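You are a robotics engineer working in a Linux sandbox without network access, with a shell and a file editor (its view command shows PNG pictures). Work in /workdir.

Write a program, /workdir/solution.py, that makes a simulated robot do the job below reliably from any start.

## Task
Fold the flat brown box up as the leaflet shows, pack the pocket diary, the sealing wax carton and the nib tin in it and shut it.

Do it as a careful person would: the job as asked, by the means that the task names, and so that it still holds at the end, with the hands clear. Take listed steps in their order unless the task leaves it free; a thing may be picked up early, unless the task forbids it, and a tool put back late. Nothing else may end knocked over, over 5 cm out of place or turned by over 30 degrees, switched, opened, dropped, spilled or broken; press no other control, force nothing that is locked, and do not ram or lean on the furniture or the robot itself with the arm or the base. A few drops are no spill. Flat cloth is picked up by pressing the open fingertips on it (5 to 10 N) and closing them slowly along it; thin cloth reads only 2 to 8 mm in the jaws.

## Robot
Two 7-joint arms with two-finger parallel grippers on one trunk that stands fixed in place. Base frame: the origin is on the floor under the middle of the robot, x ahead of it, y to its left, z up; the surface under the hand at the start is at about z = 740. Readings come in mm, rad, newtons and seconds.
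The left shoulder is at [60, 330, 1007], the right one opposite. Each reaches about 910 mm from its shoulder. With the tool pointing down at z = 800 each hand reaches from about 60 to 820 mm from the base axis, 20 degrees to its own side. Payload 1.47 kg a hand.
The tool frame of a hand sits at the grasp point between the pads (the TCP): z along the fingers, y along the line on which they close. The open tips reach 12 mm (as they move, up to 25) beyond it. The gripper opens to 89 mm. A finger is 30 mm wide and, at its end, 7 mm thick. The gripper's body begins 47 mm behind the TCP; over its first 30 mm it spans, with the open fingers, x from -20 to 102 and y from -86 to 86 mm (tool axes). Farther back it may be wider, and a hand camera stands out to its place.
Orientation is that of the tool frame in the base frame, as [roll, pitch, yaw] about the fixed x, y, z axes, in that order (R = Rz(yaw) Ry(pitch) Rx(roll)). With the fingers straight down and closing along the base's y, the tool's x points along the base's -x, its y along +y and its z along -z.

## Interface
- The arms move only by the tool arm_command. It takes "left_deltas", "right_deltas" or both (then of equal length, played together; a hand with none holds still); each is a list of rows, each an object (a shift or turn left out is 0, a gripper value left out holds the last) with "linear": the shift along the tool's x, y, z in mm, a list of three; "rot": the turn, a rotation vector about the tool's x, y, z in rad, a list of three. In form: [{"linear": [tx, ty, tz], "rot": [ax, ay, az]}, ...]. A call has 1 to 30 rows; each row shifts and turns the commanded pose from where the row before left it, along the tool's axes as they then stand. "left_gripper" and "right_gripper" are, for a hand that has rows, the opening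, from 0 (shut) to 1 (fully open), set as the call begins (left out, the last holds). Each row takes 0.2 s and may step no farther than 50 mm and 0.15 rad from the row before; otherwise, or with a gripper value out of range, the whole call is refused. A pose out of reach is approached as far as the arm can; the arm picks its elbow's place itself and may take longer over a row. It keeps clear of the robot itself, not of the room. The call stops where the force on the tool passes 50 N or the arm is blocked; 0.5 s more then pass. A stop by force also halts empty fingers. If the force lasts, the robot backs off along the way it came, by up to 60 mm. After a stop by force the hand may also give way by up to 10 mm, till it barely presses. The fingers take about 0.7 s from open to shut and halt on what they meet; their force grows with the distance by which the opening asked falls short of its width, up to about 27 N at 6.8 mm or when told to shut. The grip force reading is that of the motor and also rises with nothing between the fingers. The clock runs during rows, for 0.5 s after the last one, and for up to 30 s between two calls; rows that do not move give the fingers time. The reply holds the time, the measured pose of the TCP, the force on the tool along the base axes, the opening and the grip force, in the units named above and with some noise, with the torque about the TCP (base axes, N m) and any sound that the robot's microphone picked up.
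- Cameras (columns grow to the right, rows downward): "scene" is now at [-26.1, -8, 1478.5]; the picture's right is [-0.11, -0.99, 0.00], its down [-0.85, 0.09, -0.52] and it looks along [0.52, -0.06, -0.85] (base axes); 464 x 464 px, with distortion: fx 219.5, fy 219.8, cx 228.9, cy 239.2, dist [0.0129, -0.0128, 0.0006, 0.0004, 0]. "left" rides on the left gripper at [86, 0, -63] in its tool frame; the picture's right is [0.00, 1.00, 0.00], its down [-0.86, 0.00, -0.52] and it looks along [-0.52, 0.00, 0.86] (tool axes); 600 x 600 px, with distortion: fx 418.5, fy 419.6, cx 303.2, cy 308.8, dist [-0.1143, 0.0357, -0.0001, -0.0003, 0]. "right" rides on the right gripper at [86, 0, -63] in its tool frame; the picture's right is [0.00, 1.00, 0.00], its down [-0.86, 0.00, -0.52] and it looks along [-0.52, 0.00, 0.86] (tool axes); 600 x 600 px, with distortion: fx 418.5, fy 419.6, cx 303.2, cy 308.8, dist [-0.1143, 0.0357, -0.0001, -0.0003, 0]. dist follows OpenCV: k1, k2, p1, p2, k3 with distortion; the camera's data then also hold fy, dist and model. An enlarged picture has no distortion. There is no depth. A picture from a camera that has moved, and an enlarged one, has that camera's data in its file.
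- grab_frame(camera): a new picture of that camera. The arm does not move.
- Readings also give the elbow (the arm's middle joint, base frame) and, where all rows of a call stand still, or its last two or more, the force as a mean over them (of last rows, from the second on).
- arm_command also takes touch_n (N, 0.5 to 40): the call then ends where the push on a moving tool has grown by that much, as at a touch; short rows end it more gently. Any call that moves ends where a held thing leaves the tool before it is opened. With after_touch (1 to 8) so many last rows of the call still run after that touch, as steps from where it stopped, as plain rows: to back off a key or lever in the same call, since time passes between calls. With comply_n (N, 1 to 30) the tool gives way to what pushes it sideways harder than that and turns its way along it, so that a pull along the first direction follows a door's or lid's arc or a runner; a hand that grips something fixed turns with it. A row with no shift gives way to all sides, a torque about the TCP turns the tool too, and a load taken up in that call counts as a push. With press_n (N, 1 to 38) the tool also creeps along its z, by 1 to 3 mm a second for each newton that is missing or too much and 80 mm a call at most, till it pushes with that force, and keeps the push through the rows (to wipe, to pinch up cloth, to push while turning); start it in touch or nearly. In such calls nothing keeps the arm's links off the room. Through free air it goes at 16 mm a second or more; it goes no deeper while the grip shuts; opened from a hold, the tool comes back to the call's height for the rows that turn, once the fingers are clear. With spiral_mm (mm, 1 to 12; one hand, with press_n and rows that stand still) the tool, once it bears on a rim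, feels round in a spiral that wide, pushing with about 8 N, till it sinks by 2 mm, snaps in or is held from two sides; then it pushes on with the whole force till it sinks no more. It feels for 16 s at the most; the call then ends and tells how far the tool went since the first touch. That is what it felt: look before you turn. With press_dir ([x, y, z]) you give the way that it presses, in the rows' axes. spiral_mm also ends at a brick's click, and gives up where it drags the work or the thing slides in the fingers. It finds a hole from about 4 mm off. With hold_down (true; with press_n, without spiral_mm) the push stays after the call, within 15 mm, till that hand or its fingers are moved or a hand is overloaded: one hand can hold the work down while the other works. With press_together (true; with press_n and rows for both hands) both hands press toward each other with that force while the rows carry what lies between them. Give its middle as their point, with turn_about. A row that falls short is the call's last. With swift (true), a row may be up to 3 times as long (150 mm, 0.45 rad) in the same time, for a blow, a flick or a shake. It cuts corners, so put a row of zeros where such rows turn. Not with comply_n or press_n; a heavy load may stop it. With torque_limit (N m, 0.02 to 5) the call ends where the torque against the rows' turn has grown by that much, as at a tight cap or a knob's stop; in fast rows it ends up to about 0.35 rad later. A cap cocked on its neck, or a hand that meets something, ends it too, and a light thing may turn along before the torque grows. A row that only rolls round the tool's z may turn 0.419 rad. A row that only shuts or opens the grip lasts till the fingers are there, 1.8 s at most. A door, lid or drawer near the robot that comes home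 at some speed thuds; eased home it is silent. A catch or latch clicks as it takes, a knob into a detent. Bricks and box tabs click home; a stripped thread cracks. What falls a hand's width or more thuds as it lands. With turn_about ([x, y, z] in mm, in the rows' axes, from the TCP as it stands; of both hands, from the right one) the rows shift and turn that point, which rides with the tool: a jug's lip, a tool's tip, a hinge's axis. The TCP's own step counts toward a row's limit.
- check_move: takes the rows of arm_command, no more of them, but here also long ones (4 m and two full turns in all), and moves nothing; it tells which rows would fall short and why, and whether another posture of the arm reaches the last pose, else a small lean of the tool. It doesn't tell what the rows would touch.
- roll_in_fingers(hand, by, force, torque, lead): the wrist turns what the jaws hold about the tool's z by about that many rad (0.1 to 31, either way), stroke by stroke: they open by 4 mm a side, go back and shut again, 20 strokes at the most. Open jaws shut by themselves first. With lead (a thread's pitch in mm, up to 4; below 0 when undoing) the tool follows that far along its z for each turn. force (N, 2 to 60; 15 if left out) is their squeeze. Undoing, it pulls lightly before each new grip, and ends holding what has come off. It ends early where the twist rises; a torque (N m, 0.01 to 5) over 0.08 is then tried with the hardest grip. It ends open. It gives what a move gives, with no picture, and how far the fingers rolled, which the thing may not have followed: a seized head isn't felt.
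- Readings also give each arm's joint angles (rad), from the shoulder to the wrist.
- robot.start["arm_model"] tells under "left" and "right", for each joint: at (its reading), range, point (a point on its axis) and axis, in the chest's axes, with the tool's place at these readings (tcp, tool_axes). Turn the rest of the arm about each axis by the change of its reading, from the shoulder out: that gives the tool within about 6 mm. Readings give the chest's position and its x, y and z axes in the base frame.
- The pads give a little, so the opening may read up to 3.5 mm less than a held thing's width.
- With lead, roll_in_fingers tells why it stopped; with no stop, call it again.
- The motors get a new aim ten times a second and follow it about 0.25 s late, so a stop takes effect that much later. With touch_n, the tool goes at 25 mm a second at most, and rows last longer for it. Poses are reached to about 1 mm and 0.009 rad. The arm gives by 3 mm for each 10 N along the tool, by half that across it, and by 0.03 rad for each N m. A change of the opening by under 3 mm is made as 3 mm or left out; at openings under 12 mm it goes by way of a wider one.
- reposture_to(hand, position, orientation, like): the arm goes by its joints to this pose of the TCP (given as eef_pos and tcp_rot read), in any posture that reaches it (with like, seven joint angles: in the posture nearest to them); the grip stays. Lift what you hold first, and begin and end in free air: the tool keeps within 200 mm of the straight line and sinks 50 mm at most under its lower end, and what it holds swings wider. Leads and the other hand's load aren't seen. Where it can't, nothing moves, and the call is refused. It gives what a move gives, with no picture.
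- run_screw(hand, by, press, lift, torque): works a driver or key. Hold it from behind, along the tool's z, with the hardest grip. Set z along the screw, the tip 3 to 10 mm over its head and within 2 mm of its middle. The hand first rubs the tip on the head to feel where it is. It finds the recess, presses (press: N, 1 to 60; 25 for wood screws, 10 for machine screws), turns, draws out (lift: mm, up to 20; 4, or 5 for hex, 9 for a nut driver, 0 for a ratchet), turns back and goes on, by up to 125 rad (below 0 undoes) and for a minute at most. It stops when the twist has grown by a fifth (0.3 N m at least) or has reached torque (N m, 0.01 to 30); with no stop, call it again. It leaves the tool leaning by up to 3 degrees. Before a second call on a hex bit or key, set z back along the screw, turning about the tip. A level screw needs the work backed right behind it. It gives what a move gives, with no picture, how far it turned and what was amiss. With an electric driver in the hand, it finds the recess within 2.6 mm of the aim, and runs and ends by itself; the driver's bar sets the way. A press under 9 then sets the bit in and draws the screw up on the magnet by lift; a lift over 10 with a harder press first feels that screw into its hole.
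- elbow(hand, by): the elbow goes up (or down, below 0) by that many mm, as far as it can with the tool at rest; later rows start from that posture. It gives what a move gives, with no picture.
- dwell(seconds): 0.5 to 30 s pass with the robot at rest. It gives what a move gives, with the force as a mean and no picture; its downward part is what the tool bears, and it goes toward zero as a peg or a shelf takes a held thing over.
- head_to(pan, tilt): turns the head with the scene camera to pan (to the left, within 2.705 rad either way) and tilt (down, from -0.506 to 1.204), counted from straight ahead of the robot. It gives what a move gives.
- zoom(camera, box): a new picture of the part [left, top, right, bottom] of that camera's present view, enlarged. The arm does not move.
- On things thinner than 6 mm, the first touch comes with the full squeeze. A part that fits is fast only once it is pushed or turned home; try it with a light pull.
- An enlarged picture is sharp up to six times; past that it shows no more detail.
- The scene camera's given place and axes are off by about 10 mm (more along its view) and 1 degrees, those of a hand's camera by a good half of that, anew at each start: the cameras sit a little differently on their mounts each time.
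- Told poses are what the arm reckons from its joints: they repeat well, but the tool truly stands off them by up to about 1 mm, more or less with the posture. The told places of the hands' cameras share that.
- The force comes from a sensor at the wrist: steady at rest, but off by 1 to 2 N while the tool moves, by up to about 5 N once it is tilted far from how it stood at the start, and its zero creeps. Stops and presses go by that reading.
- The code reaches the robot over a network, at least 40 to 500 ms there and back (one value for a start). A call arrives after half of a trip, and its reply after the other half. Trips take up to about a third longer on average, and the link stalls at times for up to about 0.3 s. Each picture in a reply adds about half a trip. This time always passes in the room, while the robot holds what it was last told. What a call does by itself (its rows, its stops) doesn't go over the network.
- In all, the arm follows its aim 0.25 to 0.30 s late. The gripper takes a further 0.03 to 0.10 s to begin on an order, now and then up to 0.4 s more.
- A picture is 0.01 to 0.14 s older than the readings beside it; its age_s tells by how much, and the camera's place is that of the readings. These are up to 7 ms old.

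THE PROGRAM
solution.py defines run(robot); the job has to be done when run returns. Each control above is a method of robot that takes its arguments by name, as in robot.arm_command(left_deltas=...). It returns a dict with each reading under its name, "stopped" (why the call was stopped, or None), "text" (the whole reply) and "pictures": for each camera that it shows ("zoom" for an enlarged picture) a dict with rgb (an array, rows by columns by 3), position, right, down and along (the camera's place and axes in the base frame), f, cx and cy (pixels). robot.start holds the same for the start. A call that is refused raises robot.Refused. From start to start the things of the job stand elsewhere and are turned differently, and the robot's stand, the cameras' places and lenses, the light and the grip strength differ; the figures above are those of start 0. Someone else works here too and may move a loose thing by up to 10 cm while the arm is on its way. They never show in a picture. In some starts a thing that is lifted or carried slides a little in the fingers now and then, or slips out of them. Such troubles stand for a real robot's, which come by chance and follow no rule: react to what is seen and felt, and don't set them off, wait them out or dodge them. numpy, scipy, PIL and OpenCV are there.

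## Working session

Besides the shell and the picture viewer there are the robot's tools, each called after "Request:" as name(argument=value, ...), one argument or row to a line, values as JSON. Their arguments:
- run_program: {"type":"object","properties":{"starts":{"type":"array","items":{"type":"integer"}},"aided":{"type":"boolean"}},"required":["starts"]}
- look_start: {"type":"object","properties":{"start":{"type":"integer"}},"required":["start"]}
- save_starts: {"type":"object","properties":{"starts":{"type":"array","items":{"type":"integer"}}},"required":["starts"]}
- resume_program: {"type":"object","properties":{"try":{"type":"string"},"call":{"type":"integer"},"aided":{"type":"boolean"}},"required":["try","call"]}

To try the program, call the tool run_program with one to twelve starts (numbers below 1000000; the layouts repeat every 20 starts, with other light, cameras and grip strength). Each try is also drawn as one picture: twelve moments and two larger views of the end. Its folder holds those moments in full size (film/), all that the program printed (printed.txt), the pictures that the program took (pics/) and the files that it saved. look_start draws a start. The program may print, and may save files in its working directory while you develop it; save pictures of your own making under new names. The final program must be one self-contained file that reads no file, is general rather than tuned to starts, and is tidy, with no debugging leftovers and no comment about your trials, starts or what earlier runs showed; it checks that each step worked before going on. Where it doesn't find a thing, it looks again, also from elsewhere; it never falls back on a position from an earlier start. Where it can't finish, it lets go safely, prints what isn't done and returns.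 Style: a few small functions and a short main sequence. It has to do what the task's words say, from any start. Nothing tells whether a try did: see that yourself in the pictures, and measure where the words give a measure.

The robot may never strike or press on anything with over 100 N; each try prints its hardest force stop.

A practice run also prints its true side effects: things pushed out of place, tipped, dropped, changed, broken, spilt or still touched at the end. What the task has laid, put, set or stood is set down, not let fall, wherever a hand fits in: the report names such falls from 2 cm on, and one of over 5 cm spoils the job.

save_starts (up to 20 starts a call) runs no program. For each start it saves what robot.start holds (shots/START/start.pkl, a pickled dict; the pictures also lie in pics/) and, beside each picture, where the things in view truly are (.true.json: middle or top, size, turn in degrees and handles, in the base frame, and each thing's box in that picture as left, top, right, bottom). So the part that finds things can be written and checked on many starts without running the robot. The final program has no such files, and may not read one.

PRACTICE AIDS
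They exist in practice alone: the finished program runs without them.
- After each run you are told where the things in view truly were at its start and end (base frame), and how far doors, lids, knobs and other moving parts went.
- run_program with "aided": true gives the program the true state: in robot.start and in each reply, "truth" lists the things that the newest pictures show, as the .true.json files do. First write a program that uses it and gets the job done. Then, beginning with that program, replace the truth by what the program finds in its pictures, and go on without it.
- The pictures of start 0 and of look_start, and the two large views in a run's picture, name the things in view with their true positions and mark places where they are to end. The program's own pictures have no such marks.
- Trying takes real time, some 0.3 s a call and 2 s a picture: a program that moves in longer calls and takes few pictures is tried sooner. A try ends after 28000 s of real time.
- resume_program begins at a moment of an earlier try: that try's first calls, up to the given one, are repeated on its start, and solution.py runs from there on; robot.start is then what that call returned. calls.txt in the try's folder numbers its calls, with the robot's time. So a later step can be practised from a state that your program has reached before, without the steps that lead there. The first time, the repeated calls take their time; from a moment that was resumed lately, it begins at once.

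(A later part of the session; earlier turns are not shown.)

View /workdir/pics/a.png

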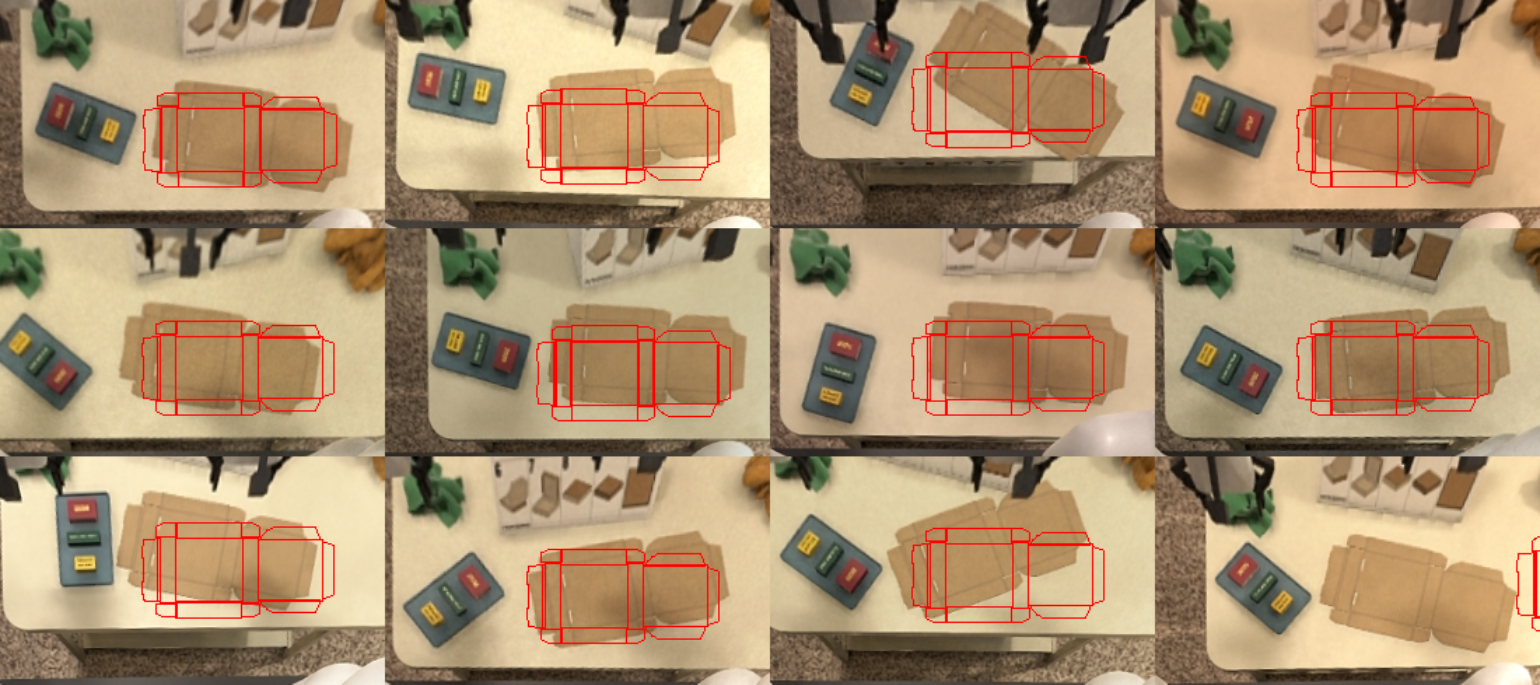

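```bash
cd /workdir && ls && cat p1_head.py && cat p2_arms.py
```

```text
base.py
body.py
dev.py
exp.py
free.py
free2.py
kin.py
mk
mock.py
mont.py
mx
old
p1_head.py
p2_arms.py
p3_eyes.py
p4_steps.py
p5_main.py
pics
runs
shots
show_truth.py
showlook.py
solution.py
start0
steps.py
t1.py
t2.py
vt.py
vt1.py
vt2.py
vt3.py
vt4.py
vt5.py
vt6.py
vt7.py
"""Folds the flat mailer box, packs the three things in it and shuts it.

Box frame: origin on the table under the middle of the box's floor, X away from the
robot, Y toward the front wall, z up. A hand's pose is [x, y, z, yaw, lean_x, lean_y]:
the place of its shut fingertips, the heading of the tool's x, and how far the wrist
leans out of the vertical toward x and y. Lengths are in mm and angles in degrees.
"""
import cv2
import numpy as np
from scipy.optimize import least_squares
from scipy.spatial.transform import Rotation

TABLE = 740.0
TIP = 24.4                      # from the TCP to the end of the shut fingers
OPEN = 88.8
LEFT, RIGHT = "left", "right"
NEAR, FAR = -1, 1
SIDE = {NEAR: "near", FAR: "far"}
ALONG = {LEFT: 360, RIGHT: 0}   # yaws at which the jaws close along the box's Y
ACROSS = {LEFT: 270, RIGHT: 90}  # and along its X
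PARK = {LEFT: np.array([540., 60, 1020, 360, 0, 0]), RIGHT: np.array([560., -260, 1030, 0, 0, 0])}
ELBOW_OUT = {LEFT: [-0.44, 0.6, 1.35, 1.47, -0.59, 1.53, 0.89], RIGHT: [-1.09, 0.56, 1.6, 1.66, -0.56, 1.51, 0.55]}
BEST_REACH = (400, -150)

# name: (length, width, the height at which its colour shows, its place in the box, its test on a view's hue)
THINGS = {
    "pocket diary": (78, 52, 19, (-32, -46), lambda red, yellow: red - yellow > 0.45),
    "sealing wax carton": (90, 30, 12, (-28, 48), lambda red, yellow: (yellow - red > 0.2) & (red < -0.1)),
    "nib tin": (56, 36, 12, (44, -2), lambda red, yellow: (yellow - red > 0.3) & (red > -0.05)),
}


class Trouble(Exception):
    """A step did not go as it should."""


def sind(angle):
    return np.sin(np.radians(angle))


def cosd(angle):
    return np.cos(np.radians(angle))


def turn(axis, angle):
    return Rotation.from_rotvec(np.multiply(axis, angle), degrees=True).as_matrix()


def spin(angle):
    return turn((0, 0, 1), angle)


def attitude(yaw, lean_x, lean_y):
    return turn((-lean_y, lean_x, 0), 1) @ spin(yaw) @ np.diag([1., -1, -1])


def shifted(pose, x=0, y=0, z=0):
    return pose + [x, y, z, 0, 0, 0]


def sweep(start, end, step):
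    """Values from start to end, both included, at most a step apart."""
    return np.linspace(start, end, int(np.ceil(abs(end - start) / step)) + 1)


# ---------------------------------------------------------------- arms

class Arms:
    """Moves the hands through poses, keeping track of what each was last told."""

    def __init__(self, robot):
        self.robot, self.last = robot, robot.start
        self.aim = dict(PARK)
        self.aim = {hand: self.pose(hand) for hand in PARK}

    def pose(self, hand):
        axes = Rotation.from_euler("xyz", self.last[hand + "_tcp_rot"]).as_matrix()
        out = -axes[:2, 2]
        lean = out / max(np.hypot(*out), 1e-9) * np.degrees(np.arctan2(np.hypot(*out), -axes[2, 2]))
        heading = turn((lean[1], -lean[0], 0), 1) @ axes[:, 0]
        yaw = np.degrees(np.arctan2(heading[1], heading[0]))
        yaw += 360 * round((self.aim[hand][3] - yaw) / 360)
        return np.r_[self.last[hand + "_eef_pos"] + TIP * axes[:, 2], yaw, lean]

    def width(self, hand):
        return self.last[hand + "_width"]

    def force(self, hand):
        return np.array(self.last[hand + "_wrist_force"])

    @staticmethod
    def divide(start, path, step):
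        poses = []
        for a, b in zip([start, *path], path):
            d = b - a
            count = int(max(np.linalg.norm(d[:3]) / step, (abs(d[3]) + np.hypot(*d[4:])) / 7.5) - 1e-6) + 1
            poses += list(np.linspace(a, b, count + 1)[1:])
        return poses

    @staticmethod
    def row(a, b):
        was, now = attitude(*a[3:]), attitude(*b[3:])
        shift = b[:3] - a[:3] - TIP * (now[:, 2] - was[:, 2])
        return {"linear": (was.T @ shift).tolist(), "rot": Rotation.from_matrix(was.T @ now).as_rotvec().tolist()}

    def play(self, paths, widths, step=40, **options):
        """Runs each hand's path, all at once; tells whether a touch ended it."""
        todo = {hand: self.divide(self.aim[hand], path, step) for hand, path in paths.items()}
        grips = {hand + "_gripper": w / OPEN for hand, w in widths.items() if w is not None}
        count = max(map(len, todo.values()))
        todo = {hand: poses + poses[-1:] * (count - len(poses)) for hand, poses in todo.items()}
        for first in range(0, count, 30):
            part = {hand: [self.aim[hand], *poses[first:first + 30]] for hand, poses in todo.items()}
            rows = {hand + "_deltas": list(map(self.row, poses, poses[1:])) for hand, poses in part.items()}
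            self.last = self.robot.arm_command(**rows, **grips, **options)
            why = self.last["stopped"]
            for hand, poses in part.items():
                self.aim[hand] = self.pose(hand) if why or "press_n" in options else poses[-1]
            if why and "held thing" in why:
                done = first + (int(why.split()[3].strip(":")) if "in row" in why else 30) - 1
                return self.play({h: p[min(done, count - 1):] for h, p in todo.items()}, widths, step, **options)
            if why and "touch_n" in options and "changed by as much" in why:
                return True
            if why:
                raise Trouble(why)
        return False

    def move(self, hand, *path, width=None, step=40, **options):
        return self.play({hand: path}, {hand: width}, step, **options)

    def grip(self, hand, width):
        self.move(hand, self.aim[hand], self.aim[hand], width=width)

    def grip_card(self, hand):
        self.grip(hand, 0)
        if not 1 < self.width(hand) < 6:
            raise Trouble(f"the {hand} jaws read {self.width(hand)} mm, not one layer of card")

    def wait(self, seconds):
        self.last = self.robot.dwell(seconds=seconds)

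    def touch(self, hand, pose, newtons=3):
        """Comes down on whatever is at the pose."""
        self.move(hand, shifted(pose, z=12), step=15)
        if not self.move(hand, shifted(pose, z=-12), step=2, touch_n=newtons):
            raise Trouble(f"the {hand} hand touched nothing")

    def pin(self, hand, pose, newtons):
        """Holds the work down at the pose until that hand moves again."""
        self.touch(hand, pose)
        for push in [newtons] if newtons <= 20 else [0.6 * newtons, newtons]:
            down = -attitude(*self.aim[hand][3:])[2]
            self.move(hand, *[self.aim[hand]] * 4, press_n=push, hold_down=True, press_dir=down.tolist())

    def lift(self, hand, x=0, y=0, z=60):
        """Eases off what the hand presses on, then rises."""
        self.move(hand, shifted(self.aim[hand], 0.3 * x, 0.3 * y, 21), step=3)
        self.move(hand, shifted(self.aim[hand], 0.7 * x, 0.7 * y, z - 21))
        self.aim[hand] = self.pose(hand)

    def park(self, hands=(RIGHT, LEFT)):
        """Raises the hands to where their cameras overlook the table, elbows out."""
        self.play({h: [np.r_[self.aim[h][:2], max(self.aim[h][2], TABLE + 140), self.aim[h][3:]], PARK[h]]
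                   for h in hands}, {h: 0 for h in hands})
        for hand in hands:
            if np.abs(np.subtract(self.last[hand + "_joint angles"], ELBOW_OUT[hand])).max() > 0.15:
                self.repose(hand)
            self.aim[hand] = self.pose(hand)

    def repose(self, hand):
        axes = attitude(*PARK[hand][3:])
        self.last = self.robot.reposture_to(
            hand=hand, position=(PARK[hand][:3] - TIP * axes[:, 2]).tolist(),
            orientation=Rotation.from_matrix(axes).as_euler("xyz").tolist(), like=ELBOW_OUT[hand])
        self.aim[hand] = PARK[hand]
```

```bash
cd /workdir && cat p3_eyes.py
```

```text
# ---------------------------------------------------------------- the box's shape

def mirrored(*half):
    return [*half, *[(-x, y) for x, y in half[::-1]]]


def pair(name, parent, way, crease, *outline):
    return {f"{SIDE[s]} {name}": (parent.format(SIDE[s]), (s * way[0], way[1]), crease, [(s * x, y) for x, y in outline])
            for s in SIDE}


# name: (the panel it hangs on, the way it lies from its crease, that crease's place, its outline in the flat blank)
PANELS = {
    "front wall": ("floor", (0, 1), 96.5, mirrored((93.5, 95), (93.5, 141))),
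    "wall top": ("front wall", (0, 1), 139.5, mirrored((90, 139.5), (90, 146.5))),
    "inner wall": ("wall top", (0, 1), 146.5,
                   mirrored((89.5, 146.5), (86.5, 189.5), (70, 189.5), (68, 192.5), (35, 192.5), (33, 189.5))),
    "back wall": ("floor", (0, -1), 96.5, mirrored((92.5, -95), (92.5, -141.5))),
    "lid": ("back wall", (0, -1), 140, mirrored((88, -140), (88, -324.5))),
    "flap": ("lid", (0, -1), 323, mirrored((82, -323), (71, -358))),
    **pair("wing", "lid", (1, 0), 87, (87, -144), (100, -151), (113, -166), (122.5, -183), (122.5, -303), (87, -318)),
    **pair("side", "floor", (1, 0), 91.5, (90, -94), (135.5, -94), (135.5, 94), (90, 94)),
    **pair("front ear", "{} side", (0, 1), 93.3, (96, 93), (133.5, 93), (133.5, 133), (124, 151), (96, 151)),
    **pair("back ear", "{} side", (0, -1), 93.3, (96, -93), (133.5, -93), (133.5, -123), (123.5, -143.5), (96, -143.5)),
}


def dotted(outline):
    """Dots along an outline, on the card's lower face and on its upper one."""
    dots = [dot for a, b in zip(outline, np.roll(outline, -1, 0))
            for dot in np.linspace(a, b, int(np.hypot(*(b - a)) / 5) + 1, endpoint=False)]
    return np.array([[(*dot, z) for z in (0, 3)] for dot in dots])


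RIMS = [dotted(mirrored((91.5, -96.5), (91.5, 96.5))), *[dotted(panel[3]) for panel in PANELS.values()]]


def shape(state):
    """The panels' rims in the base frame, for a state: x, y, yaw and the angle of each crease."""
    frames = {"floor": (spin(state[2]), np.array([*state[:2], TABLE]))}
    for (name, (parent, (x, y), crease, _)), angle in zip(PANELS.items(), state[3:]):
        axes, origin = frames[parent]
        hinge, bend = np.array([x * crease, y * crease, 1.5]), turn((y, -x, 0), angle)
        frames[name] = axes @ bend, origin + axes @ (hinge - bend @ hinge)
    return [rim @ axes.T + origin for rim, (axes, origin) in zip(RIMS, frames.values())]


# ---------------------------------------------------------------- pictures

def sample(image, pixels):
    return cv2.remap(image, np.float32(pixels), None, cv2.INTER_LINEAR)


def level(z, cell, x=(100, 900), y=(-800, 700)):
    """A grid of points on a level plane."""
    x, y = np.mgrid[x[0]:x[1]:cell, y[0]:y[1]:cell]
    return np.dstack([x, y, np.full(x.shape, z)])


def blobs(mask, grid):
    """The middle, length, width and heading of each patch of a mask that lies on a grid."""
    for rim in cv2.findContours(np.uint8(mask), cv2.RETR_EXTERNAL, cv2.CHAIN_APPROX_SIMPLE)[0]:
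        middle, size, heading = cv2.minAreaRect(np.float32(grid[rim[:, 0, 1], rim[:, 0, 0], :2]))
        yield np.array(middle), max(size), min(size), heading + 90 * (size[1] > size[0])


class Camera:
    """How a camera truly sits (a shift and a tilt, with how large they may be), and the table's colour in it."""

    def __init__(self, slack):
        self.mount, self.slack, self.table = np.zeros(6), np.repeat([slack, slack / 10], 3), None


class View:
    """A picture without its distortion. `hue` holds log(R/G) and log(G/B) less the table's;
    `card` is 1 on card, -1 on the table and 0 on anything else."""

    def __init__(self, picture, camera):
        self.camera, self.position = camera, np.array(picture["position"])
        self.axes = np.array([picture["right"], picture["down"], picture["along"]])
        self.focal = np.array([picture["f"], picture.get("fy", picture["f"])])
        self.centre = np.array([picture["cx"], picture["cy"]])
        self.grain = 1.15 * (self.position[2] - TABLE) / picture["f"]
        lens = np.c_[np.diag([*self.focal, 0])[:, :2], [*self.centre, 1]]
        rgb = cv2.undistort(np.float32(picture["rgb"]), lens, np.array(picture.get("dist", np.zeros(5)), float))
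        red, self.light, blue = np.moveaxis(cv2.GaussianBlur(rgb, (0, 0), 0.7) + 4, 2, 0)
        hue = np.log(np.dstack([red / self.light, self.light / blue]))
        if camera.table is None:
            pixels = self.project(level(TABLE, 5, (300, 700), (-400, 300)))
            light = sample(self.light * (red < 250), pixels)
            camera.table = np.median(sample(hue, pixels)[light > np.percentile(light, 85)], axis=0)
        self.hue = hue - camera.table
        warmth, tint = self.hue.sum(2), self.hue[..., 0] - self.hue[..., 1]
        other = (warmth < -0.1) | (warmth > 0.85) | (abs(tint) > 0.3) | (self.light < 60) & (warmth < 0.25)
        other = cv2.morphologyEx(np.uint8(other & (red < 255)), cv2.MORPH_OPEN, np.ones((3, 3)))
        self.card = np.clip((warmth - 0.19) / 0.1, -1, 1) * (1 - other)

    def project(self, points):
        local = (points - self.position) @ (turn(self.camera.mount[3:], 1) @ self.axes).T + self.camera.mount[:3]
        return local[..., :2] / np.maximum(local[..., 2:], 20) * self.focal + self.centre

    def cover(self, rims):
        mask = np.zeros(self.card.shape, np.float32)
        for rim in rims:
            for face in np.int32(16 * self.project(rim)).swapaxes(0, 1):
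                cv2.fillPoly(mask, [face.copy()], 1, shift=4)
        return mask

    def edges(self, rims, reach):
        """Pairs the outer edge of the rims with that of the card: the dots, their normals and where they belong."""
        dots = [self.project(rim) for rim in rims]
        along = np.vstack([np.roll(d[:, 0], -1, 0) - np.roll(d[:, 0], 1, 0) for d in dots]).repeat(2, 0)
        normal = along[:, ::-1] * [1, -1] / (np.hypot(*along.T)[:, None] + 1e-9)
        dots = np.vstack(dots).reshape(-1, 2)
        outward = sample(self.cover(rims), dots[:, None] + normal[:, None] * [[-2], [2]]) @ [1, -1]
        normal *= np.sign(outward)[:, None]
        index = np.arange(len(dots))
        outer = (abs(outward) > 0.8) & (((dots - dots[index ^ 1]) * normal).sum(1) > 0)
        steps = np.arange(-reach - 4, reach + 4.1, 0.25)
        total = sample(self.card, dots[:, None] + normal[:, None] * steps[:, None]).cumsum(1)
        best = total[:, 16:-16].argmax(1) + 16
        found = outer & (total[index, best] - np.maximum(total[index, best - 16], total[index, best + 16]) > 8)
        return found, normal[found], (dots + normal * (steps[best, None] + 0.125))[found]

    def spot(self, name):
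        """The middle and heading of a thing, if a patch of its colour and size shows."""
        length, width, height, _, colour = THINGS[name]
        grid = level(TABLE + height, 1)
        mask = np.uint8(colour(*np.moveaxis(sample(self.hue, self.project(grid)), 2, 0)))
        mask = cv2.morphologyEx(cv2.medianBlur(mask, 3), cv2.MORPH_CLOSE, np.ones((7, 7)))
        fits = [(abs(long - length - 4) + abs(wide - width - 4), (*middle, heading))
                for middle, long, wide, heading in blobs(mask, grid)
                if -12 < long - length < 22 and -8 < wide - width < 20]
        return np.array(min(fits)[1]) if fits else None


# ---------------------------------------------------------------- fitting the shape to pictures

def overlap(views, state):
    """Square millimetres of card, less those of table, that the shape covers."""
    rims = shape(state)
    return sum(np.vdot(view.card, view.cover(rims)) * view.grain ** 2 for view in views)


def agrees(views, state):
    rims = shape(state)
    return overlap(views, state) > 0.85 * sum(np.vdot(abs(v.card), v.cover(rims)) * v.grain ** 2 for v in views) > 15000


def climb(views, state):
    """Shifts and turns the shape onto the card."""
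    best = overlap(views, state)
    for step in (32, 16, 8, 4):
        moves = [sign * step * np.eye(len(state))[k] / (1, 1, 3)[k] for k in range(3) for sign in (1, -1)]
        while max(scores := [overlap(views, state + move) for move in moves]) > best:
            state, best = state + moves[np.argmax(scores)], max(scores)
    return state


def scan(views, state, creases):
    """Tries each of the creases through its range, with a slight liking for the angle it is thought to have."""
    for k in [k for k, name in enumerate(PANELS, 3) if name in creases]:
        tries = [np.r_[state[:k], angle, state[k + 1:]] for angle in (state[k], *range(0, 101, 5))]
        state = max(tries, key=lambda other: overlap(views, other) - 5 * abs(other[k] - state[k]))
    return state


def refine(views, state, creases=(), cameras=()):
    """Fits the box's place, these creases and these cameras' mounts to the card's edges."""
    guess = np.concatenate([state, np.zeros(6 * len(cameras))])
    slack = np.concatenate([[30, 30, 10], [6 * (name in creases) for name in PANELS], *[c.slack for c in cameras]])

    def apply(change):
        values = guess.copy()
        values[slack > 0] += change * slack[slack > 0]
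        for camera, mount in zip(cameras, values[len(state):].reshape(-1, 6)):
            camera.mount = mount
        return values[:len(state)]

    def misfit(change, pairs):
        dots = np.vstack(shape(apply(change))).reshape(-1, 3)
        gaps = [((view.project(dots[found]) - goal) * normal).sum(1) * view.grain
                for view, (found, normal, goal) in zip(views, pairs)]
        return np.r_[np.arcsinh(np.concatenate(gaps) / 0.8) / 3, change]

    change = np.zeros(np.count_nonzero(slack))
    for reach in (20, 20, 8, 4) if cameras else (10, 6, 3):
        pairs = [view.edges(shape(apply(change)), reach) for view in views]
        change = least_squares(misfit, change, args=(pairs,), max_nfev=8).x
    return apply(change)


class Box:
    """Where the box is and how far each of its creases is folded, as the cameras see it."""

    def __init__(self, robot):
        self.robot, self.wide = robot, None
        self.cameras = {"scene": Camera(10), RIGHT: Camera(6), LEFT: Camera(6)}
        self.state = np.zeros(3 + len(PANELS))

    def fold(self, name):
        return self.state[3 + list(PANELS).index(name)]

    def at(self, x, y, z, yaw=0, lean=(0, 0), width=None):
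        """The hand's pose for a point of the box frame; with a width, the tip of the tool's +y pad goes there."""
        axes = spin(self.state[2])
        angles = np.r_[yaw + self.state[2], axes[:2, :2] @ lean]
        pad = [0, 0, 0] if width is None else [0, width / 2, np.sqrt(55 ** 2 - (width / 2 - 8.9) ** 2) - 54.3]
        return np.r_[[*self.state[:2], TABLE] + axes @ [x, y, z] - attitude(*angles) @ pad, angles]

    def grab(self, camera):
        return View(self.robot.grab_frame(camera=camera)["pictures"][camera], self.cameras[camera])

    def enlarge(self, point):
        """The scene camera's view of the table about a point."""
        half, size = 300 / self.wide.grain, np.array(self.wide.card.shape[::-1])
        middle = np.clip(self.wide.project(np.array([*point[:2], TABLE + 30])), half, size - half)
        reply = self.robot.zoom(camera="scene", box=[int(edge) for edge in (*middle - half, *middle + half)])
        return View(reply["pictures"]["zoom"], self.cameras["scene"])

    def views(self):
        return [self.enlarge(self.at(0, -80, 0)), self.grab(RIGHT), self.grab(LEFT)]

    def locate(self):
        """Searches the whole table for the box, turning the head if need be."""
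        grid = level(TABLE, 5)
        for pan in (-0.1, -0.45, 0.3):
            self.robot.head_to(pan=pan, tilt=1.0)
            self.wide = self.grab("scene")
            mask = cv2.morphologyEx(np.uint8(sample(self.wide.card, self.wide.project(grid)) > 0.7),
                                    cv2.MORPH_OPEN, np.ones((9, 9)))
            starts = [np.r_[middle + spin(yaw)[:2, :2] @ [0, 70], yaw, self.state[3:]]
                      for middle, long, wide, heading in blobs(mask, grid) if long > 150 and wide > 120
                      for yaw in (np.array([heading - 90, heading + 90]) + 180) % 360 - 180]
            fits = [fit for fit in (climb([self.wide], start) for start in starts) if agrees([self.wide], fit)]
            if fits:
                self.state = max(fits, key=lambda fit: overlap([self.wide], fit))
                return
        raise Trouble("the box is not to be seen")

    def look(self, folds=()):
        """Measures the box anew, with the creases that should by now have the given angles."""
        self.state[3:] = [dict(folds).get(name, self.fold(name)) for name in PANELS]
        for again in (False, True):
            if again:
                self.locate()
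            views = self.views()
            self.state = climb(views, scan(views, climb(views, self.state), folds))
            self.state = refine(views, self.state, [*folds, *["back wall"] * bool(self.fold("back wall") > 5)])
            if agrees(views, self.state):
                return
        raise Trouble("the box does not look as it should")

    def check_unmoved(self):
        views = self.views()
        now = climb(views, self.state)
        if max(abs(now - self.state) * np.r_[1, 1, 2, 0 * now[3:]]) > 7 and \
                overlap(views, now) > overlap(views, self.state) + 1500:
            raise Trouble("the box has been moved")

    def work_place(self):
        """The place nearest to the arms' best reach where the table has room for the blank and the fingers."""
        grid, view = level(TABLE, 5), self.wide
        pixels = view.project(grid)
        light, warmth = sample(view.light, pixels), sample(view.hue.sum(2), pixels)
        blank = cv2.dilate(sample(view.cover(shape(self.state)), pixels), np.ones((5, 5))) > 0.5
        taken = ~blank & ((light < 0.62 * np.percentile(light, 85)) | (abs(warmth) > 0.3))
        x, y = abs(np.mgrid[-250:251:5, -250:251:5][0]), np.mgrid[-250:251:5, -250:251:5][1]
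        room = (x <= 160) & (abs(y) <= 160) | (x <= 100) & (y <= 205) | (x <= 25) & (y <= 225)
        cost = 10 * cv2.filter2D(np.float32(taken), -1, np.float32(room)) + np.hypot(*(grid[..., :2] - BEST_REACH).T).T
        return grid[np.unravel_index(cost.argmin(), cost.shape)][:2]
```

```bash
cd /workdir && cat p4_steps.py && cat p5_main.py
```

```text
# ---------------------------------------------------------------- folding

def hover(arms, left=None, right=None, height=70):
    """Brings the hands, each given as (pose, opening), to a height over their poses."""
    goals = {hand: goal for hand, goal in ((LEFT, left), (RIGHT, right)) if goal is not None}
    arms.play({hand: [shifted(pose, z=height + 40), shifted(pose, z=height)] for hand, (pose, _) in goals.items()},
              {hand: width for hand, (_, width) in goals.items()})


def swing(point, hinge_y, angle):
    """A point of the box frame after a turn about a crease that runs along X on the table."""
    hinge = np.array([0, hinge_y, 1.5])
    return hinge + turn((1, 0, 0), angle) @ (point - hinge)


def slide_blank(arms, box, goal):
    """Draws the blank under both hands to where they can work on it; the hand that goes farther presses harder."""
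    fingers = lambda: {LEFT: box.at(0, 140, 8, ALONG[LEFT], (-14, 14)), RIGHT: box.at(0, -230, 3, ALONG[RIGHT])}
    hover(arms, **{hand: (pose, 0) for hand, pose in fingers().items()})
    for hand, pose in fingers().items():
        arms.touch(hand, pose)
    stations = []
    for x, y, box.yaw in np.linspace([*box.place[:2], box.yaw], [*goal, 0], 25):
        box.place[:2] = x, y
        stations.append(fingers())
    travel = {hand: np.linalg.norm(stations[-1][hand][:2] - stations[0][hand][:2]) for hand in PARK}
    depth = {hand: max(2, most * travel[hand] / max(travel.values())) for hand, most in ((LEFT, 11), (RIGHT, 7))}
    sunk = {hand: arms.aim[hand][2] - stations[0][hand][2] - depth[hand] for hand in PARK}
    arms.play({hand: [shifted(station[hand], z=sunk[hand]) for station in stations] for hand in PARK}, {})
    arms.play({hand: [shifted(arms.aim[hand], z=24)] for hand in PARK}, {}, step=5)


def crease_side(arms, box, side):
    """Pins a side wall and tilts the blank up by its opposite edge, so that the crease gives."""
    holder, lifter = (LEFT, RIGHT) if side == NEAR else (RIGHT, LEFT)
    edge = lambda x, z: box.at(-side * x, -20, z, ACROSS[lifter], (-4 * side, 0), 60)
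    pin = box.at(side * 103, -20, 3, ACROSS[holder], (12 * side, 0))
    hover(arms, **{holder: (pin, 0), lifter: (edge(146, 0), 60)})
    arms.pin(holder, pin, 20)
    arms.touch(lifter, edge(146, 0), 2)
    floor = arms.aim[lifter][2] - edge(146, 0)[2] - 1.6
    raised = 55 * sind(box.fold[SIDE[-side] + " side"])
    x = 130 - 0.3 * raised
    arms.move(lifter, edge(x, floor), step=6)
    x -= 0.8 * np.clip(8 + side * arms.force(lifter)[0], -5, 5)
    reach = x + 91.5
    arc = lambda a: edge(reach * cosd(a) - raised * sind(a) - 91.5, floor + reach * sind(a) + raised * (cosd(a) - 1))
    arms.move(lifter, arc(0), step=6)
    arms.move(lifter, *map(arc, sweep(3, 48, 3)))
    arms.wait(5)
    arms.move(lifter, *map(arc, sweep(45, 15, 3)))
    arms.move(lifter, shifted(arms.aim[lifter], x=-25 * side), step=8)
    arms.move(lifter, shifted(arms.aim[lifter], x=-10 * side, z=30))
    arms.lift(holder)


def fold_side(arms, box, side):
    """Pushes a creased side wall well past upright, so that it springs back to nearly so."""
    holder, pusher = (LEFT, RIGHT) if side == FAR else (RIGHT, LEFT)
    pad = lambda x, z: box.at(side * x, -20, z, ACROSS[pusher], (4 * side, 0), 45)
    pin = box.at(-side * 45, -20, 3, ACROSS[holder], (-22 * side, 0))
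    hover(arms, **{holder: (pin, 0), pusher: (pad(146, 0), 45)})
    arms.pin(holder, pin, 22)
    arms.move(pusher, pad(146, 2), step=12)
    arms.move(pusher, pad(126, 2), pad(118, 9), pad(110, 16), pad(100, 22), pad(90, 24), pad(78, 24), pad(64, 19), pad(*G['fold'][:2]), step=4)
    arms.wait(G['fold'][2])
    arms.move(pusher, pad(85, 28), pad(112, 28), pad(115, 80), step=12)
    arms.lift(holder)


def fold_ears(arms, box, end):
    """Swings both ears in at the front (end 1) or at the back (end -1)."""
    holder, pusher = (RIGHT, LEFT) if end > 0 else (LEFT, RIGHT)
    arc = lambda side, a, z=9, r=37: box.at(side * (95 - r * sind(a)), end * (93.3 + r * cosd(a)), z, ALONG[pusher])
    pin = box.at(0, -end * 55, 1, ALONG[holder])
    hover(arms, **{holder: (pin, 50), pusher: (arc(NEAR, -55, r=45), 0)})
    arms.pin(holder, pin, 14)
    for side in (NEAR, FAR):
        arms.move(pusher, arc(side, -55, 80, 45))
        arms.move(pusher, arc(side, -55, 9, 45), step=12)
        arms.move(pusher, *[arc(side, a) for a in sweep(-40, 113, 8)])
        arms.wait(1.5)
        arms.move(pusher, *[arc(side, a) for a in sweep(113, 40, 18)], arc(side, 35, 80))
    arms.lift(holder)


def side_grip(box, hand, hinge_y=0, tilt=0):
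    """Where a hand holds its side wall, with the box tilted about a crease."""
    point, lean = ((-91.5, -15, 24), 40) if hand == LEFT else ((91.5, -35, 22), -25)
    return box.at(*swing(point, hinge_y, tilt), ACROSS[hand], (0, lean - tilt))


def take_side(arms, box, hand):
    arms.move(hand, side_grip(box, hand), step=12)
    arms.grip_card(hand)


def leave_side(arms, hand):
    arms.grip(hand, 45)
    arms.move(hand, shifted(arms.aim[hand], z=70))


def crease_front(arms, box):
    """Pins the front wall and tilts the box over it."""
    pin = box.at(0, 108, 3, ALONG[LEFT], (0, 20))
    hover(arms, (pin, 0), (side_grip(box, RIGHT), 50))
    arms.pin(LEFT, pin, 20)
    take_side(arms, box, RIGHT)
    arms.move(RIGHT, *[side_grip(box, RIGHT, 96.5, -a) for a in sweep(0, 48, 4)])
    arms.wait(4)
    arms.move(RIGHT, *[side_grip(box, RIGHT, 96.5, -a) for a in sweep(48, 16, 4)])
    arms.lift(LEFT)
    arms.move(RIGHT, *[side_grip(box, RIGHT, 96.5, -a) for a in sweep(12, 0, 4)])
    leave_side(arms, RIGHT)


def roll_front(arms, box):
    """Raises the front wall, rolls its inner half over the ears and presses the tabs home."""
    pad = lambda y, z, width=0, lean=0: box.at(0, y, z, ALONG[LEFT], (0, lean), width)

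    def ramp(a):
        lean = np.interp(a, (25, 70), (25, 0))
        up = np.interp(a, (14, 45, 90), (14, 22, 25))
        return pad(96.5 + 96 * cosd(a) - up * sind(lean) + 13 * cosd(lean),
                   1.5 + 96 * sind(a) - up * cosd(lean) - 13 * sind(lean), 0, lean)

    hover(arms, right=(side_grip(box, RIGHT), 50))
    take_side(arms, box, RIGHT)
    box.look()
    hover(arms, left=(shifted(ramp(14), y=12), 0))
    arms.move(LEFT, shifted(ramp(14), y=12), step=12)
    arms.move(LEFT, *map(ramp, sweep(14, 90, 8)), step=10)
    arms.move(LEFT, pad(92, 70), pad(83, 64), pad(74, 61, 0, -3), pad(66, 54, 0, -6), pad(60, 45, 0, -10),
              pad(59, 42, 0, -12), step=3)
    for width in (14, 24, 34, 44, 54):
        arms.move(LEFT, pad(59, 42, width, -12), width=width)
    for y, z, width in ((58, 34, 54), (60, 28, 46), (63, 23, 38), (66, 14, 36), (67, 8, 33), (70, 6, 30)):
        arms.move(LEFT, pad(y, z, width), pad(y, z, width), width=width, step=5)
    pinch = lambda z, lean=0: box.at(0, 91, z, ALONG[LEFT], (0, lean))
    for lean in (0, 6, 10, 14):
        arms.move(LEFT, pinch(5, lean), pinch(5, lean), pinch(5), width=0, step=4)
        arms.wait(3)
        if arms.width(LEFT) < 11:
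            break
    if not 6 < arms.width(LEFT) < 11:
        raise Trouble(f"the rolled front wall is {arms.width(LEFT)} mm thick")
    arms.grip(LEFT, 28)
    arms.move(LEFT, pinch(70), step=20)
    arms.grip(LEFT, 0)
    arms.pin(LEFT, pinch(46), 25)
    arms.lift(LEFT)
    leave_side(arms, RIGHT)


def crease_back(arms, box):
    """Pins the back wall and tilts the box over it."""
    pin = box.at(12, -110, 12, ACROSS[RIGHT], (0, -35))
    hover(arms, (side_grip(box, LEFT), 40), (pin, 0))
    arms.pin(RIGHT, pin, 20)
    take_side(arms, box, LEFT)
    arms.move(LEFT, *[side_grip(box, LEFT, -96.5, a) for a in sweep(0, 60, 4)])
    arms.wait(4)
    arms.move(LEFT, *[side_grip(box, LEFT, -96.5, a) for a in sweep(60, 24, 4)])
    arms.lift(RIGHT, y=-50, z=140)
    arms.move(LEFT, *[side_grip(box, LEFT, -96.5, a) for a in sweep(20, 0, 4)])
    leave_side(arms, LEFT)


def on_lid(box, slope, x, out, off=0, yaw=0, twist=0):
    """A pose with the fingers lying along the open lid, `out` from the back wall's foot and `off` its face."""
    return box.at(*swing((x, -96.5 - out, 1.5 + off), -96.5, -slope), yaw, (0, slope + twist - 90))


def face_lid(arms, box, x=0):
    """The left hand steadies the box, and the right comes round to the lid's free end."""
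    slope = box.fold["back wall"]
    hover(arms, left=(side_grip(box, LEFT), 40))
    take_side(arms, box, LEFT)
    arms.move(RIGHT, box.at(0, -345, 280, 0, (0, -45)), on_lid(box, slope, x, 290), width=70)
    return slope


def raise_back(arms, box):
    """Swings the lid upright by its flap, which sets the back wall's crease."""
    slope = face_lid(arms, box)
    arms.move(RIGHT, on_lid(box, slope, 0, 233), step=15)
    arms.grip_card(RIGHT)
    arms.move(RIGHT, *[on_lid(box, a, 0, 233) for a in sweep(slope, 91, 4)])
    arms.wait(8)
    arms.move(RIGHT, *[on_lid(box, a, 0, 233) for a in sweep(88, 44, 4)])
    arms.grip(RIGHT, 70)
    arms.move(RIGHT, on_lid(box, 44, 0, 290), box.at(0, -310, 280, 0, (0, -45)))
    leave_side(arms, LEFT)


def twist(arms, arc, start, end, back):
    """Grips a flap, turns it about its crease and lets it come back to rest."""
    arms.move(RIGHT, arc(start), step=15)
    arms.grip_card(RIGHT)
    arms.move(RIGHT, *map(arc, sweep(start, end, 6)))
    arms.wait(3)
    arms.move(RIGHT, *map(arc, sweep(end, back, 6)))
    arms.grip(RIGHT, 28)


def crease_lid(arms, box):
    """Bends up the lid's two wings and its flap."""
    slope = face_lid(arms, box)
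    for side in (FAR, NEAR):
        wing = lambda a, out=191: on_lid(box, slope, side * (86.5 + 20 * cosd(a)), out, 20 * sind(a), side * a)
        if (start := box.fold[SIDE[side] + " wing"]) < 30:
            arms.move(RIGHT, wing(start, 290), width=60)
            twist(arms, wing, start, 78, 42)
            arms.move(RIGHT, wing(42, 290))
    flap = lambda a, out=7: on_lid(box, slope, 0, 226 + out * cosd(a), out * sind(a), 0, a)
    if (start := box.fold["flap"]) < 45:
        arms.move(RIGHT, flap(start, 64), width=60)
        twist(arms, flap, start, 110, 60)
        arms.move(RIGHT, flap(60, 70))
    arms.move(RIGHT, box.at(0, -310, 290, 0, (0, -15)))
    leave_side(arms, LEFT)


def fold_wings(arms, box):
    """Presses the lid to the table and lays each wing over, so that it springs back to upright."""
    slope = box.fold["back wall"]
    press = lambda a, off: box.at(*swing((0, -181.5, 1.5 + off), -96.5, -a), ALONG[LEFT], (0, 35))
    finger = lambda side, x, z: box.at(side * (x + 16), -250, z, ALONG[RIGHT], (0, -15))
    arms.play({LEFT: [press(slope, 90), press(slope, 45)], RIGHT: [finger(FAR, 125, 230)]}, {})
    arms.move(LEFT, *[press(a, 8) for a in sweep(slope, 7, 4)], step=10)
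    arms.pin(LEFT, press(0, 2), 20)
    for side in (FAR, NEAR):
        arms.move(RIGHT, finger(side, 125, 90))
        arms.move(RIGHT, finger(side, 125, 8), step=15)
        arms.move(RIGHT, *[finger(side, 88 + 36 * cosd(a), 36 * sind(a) - 14) for a in sweep(45, 90, 15)],
                  *[finger(side, 86.5 + 27 * cosd(a), 1.5 + 27 * sind(a)) for a in sweep(105, 168, 13)], step=4)
        arms.wait(2)
        arms.move(RIGHT, finger(side, 62, 18), finger(side, 85, 32), finger(side, 100, 40), finger(side, 100, 90), step=10)
    arms.move(RIGHT, finger(NEAR, 100, 240))
    arms.move(LEFT, *[press(a, 8) for a in sweep(4, 40, 4)], step=4)
    arms.move(LEFT, press(40, 60))


def lower_lid(arms, box):
    """Swings the lid over until its wings have entered between the side walls."""
    slope = box.fold["back wall"]
    behind = lambda a, off, out, lean: box.at(*swing((0, -96.5 - out, 1.5 + off), -96.5, -a), 0, (0, lean))
    on_top = lambda a, off, out, lean: box.at(0, -96.5 + out * cosd(a) - off * sind(a),
                                              44.5 + out * sind(a) + off * cosd(a), 0, (0, lean))
    pin = box.at(0, 84, 47, ALONG[LEFT], (0, 54))
    arms.play({LEFT: [shifted(pin, z=70), shifted(pin, z=30)],
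               RIGHT: [box.at(0, -375, 280, 0, (0, -30)), box.at(0, -375, 130, 0, (0, -55))]}, {})
    arms.pin(LEFT, pin, 18)
    arms.move(RIGHT, behind(slope, -35, 270, -55), behind(slope, -35, 200, -55))
    arms.move(RIGHT, *[behind(a, -14, 200, np.interp(a, (40, 90), (-55, -30))) for a in sweep(slope, 88, 4)], step=15)
    arms.move(RIGHT, *[on_top(a, np.interp(a, (24, 75, 90), (3, 6, 9)), np.interp(a, (24, 90), (110, 155)),
                              np.interp(a, (24, 90), (-20, -30))) for a in sweep(90, 24, 2)], step=15)
    arms.lift(LEFT, y=70, z=45)


def shut_lid(arms, box):
    """Lowers the lid, hooks its flap in behind the front wall and presses it home."""
    claw = lambda y, z, lean: box.at(0, y, z, ALONG[LEFT], (0, lean), 35)
    stop = lambda y, z: box.at(0, y, z, ALONG[RIGHT], (0, -20))
    lower_lid(arms, box)
    arms.move(LEFT, claw(130, 150, 24), width=35)
    arms.move(LEFT, claw(68, 130, 24), claw(68, 96, 24), step=10)
    arms.move(RIGHT, stop(-40, 130), stop(-135, 80), stop(-125, 32), stop(-107, 32), step=20)
    box.look()
    arms.move(LEFT, claw(62, 91, 28), claw(56, 86, 33), claw(49, 80, 38), claw(48, 74, 34), claw(49, 69, 30),
              claw(53, 65, 22), claw(56, 60, 14), claw(58, 54, 4), claw(58, 49, -4), claw(58, 46, -9), step=2)
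    arms.wait(2)
    arms.lift(LEFT)
    arms.move(RIGHT, stop(-135, 40), stop(-160, 110))


# ---------------------------------------------------------------- packing

def pack(arms, box, name):
    """Carries a thing from where it lies to its place on the box's floor."""
    _, width, (x, y) = THINGS[name]
    px, py, yaw = box.find(name)
    yaw = 260 + (yaw - 260) % 180
    pick = np.array([px, py, TABLE + 8, yaw, 0, 0])
    hover(arms, left=(pick, width + 16))
    arms.move(LEFT, pick, step=12)
    arms.grip(LEFT, 0)
    arms.move(LEFT, shifted(pick, z=30), step=12)
    spot = box.at(x, y, 7, ALONG[LEFT])
    arms.move(LEFT, shifted(pick, z=55), shifted(spot, z=56), step=25)
    arms.touch(LEFT, spot)
    arms.grip(LEFT, width + 10)
    arms.move(LEFT, shifted(spot, z=70), step=15)


THINGS = {"pocket diary": (78, 52, (-35, -28)), "sealing wax carton": (90, 30, (0, 42)), "nib tin": (56, 36, (45, -28))}


PLAN = [(crease_side, NEAR), (crease_side, FAR), (fold_side, NEAR), (fold_side, FAR), (fold_ears, 1), (fold_ears, -1),
        (crease_front,), (roll_front,), (crease_back,), (raise_back,), (crease_lid,), (fold_wings,),
        (pack, "pocket diary"), (pack, "sealing wax carton"), (pack, "nib tin"), (shut_lid,)]
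```

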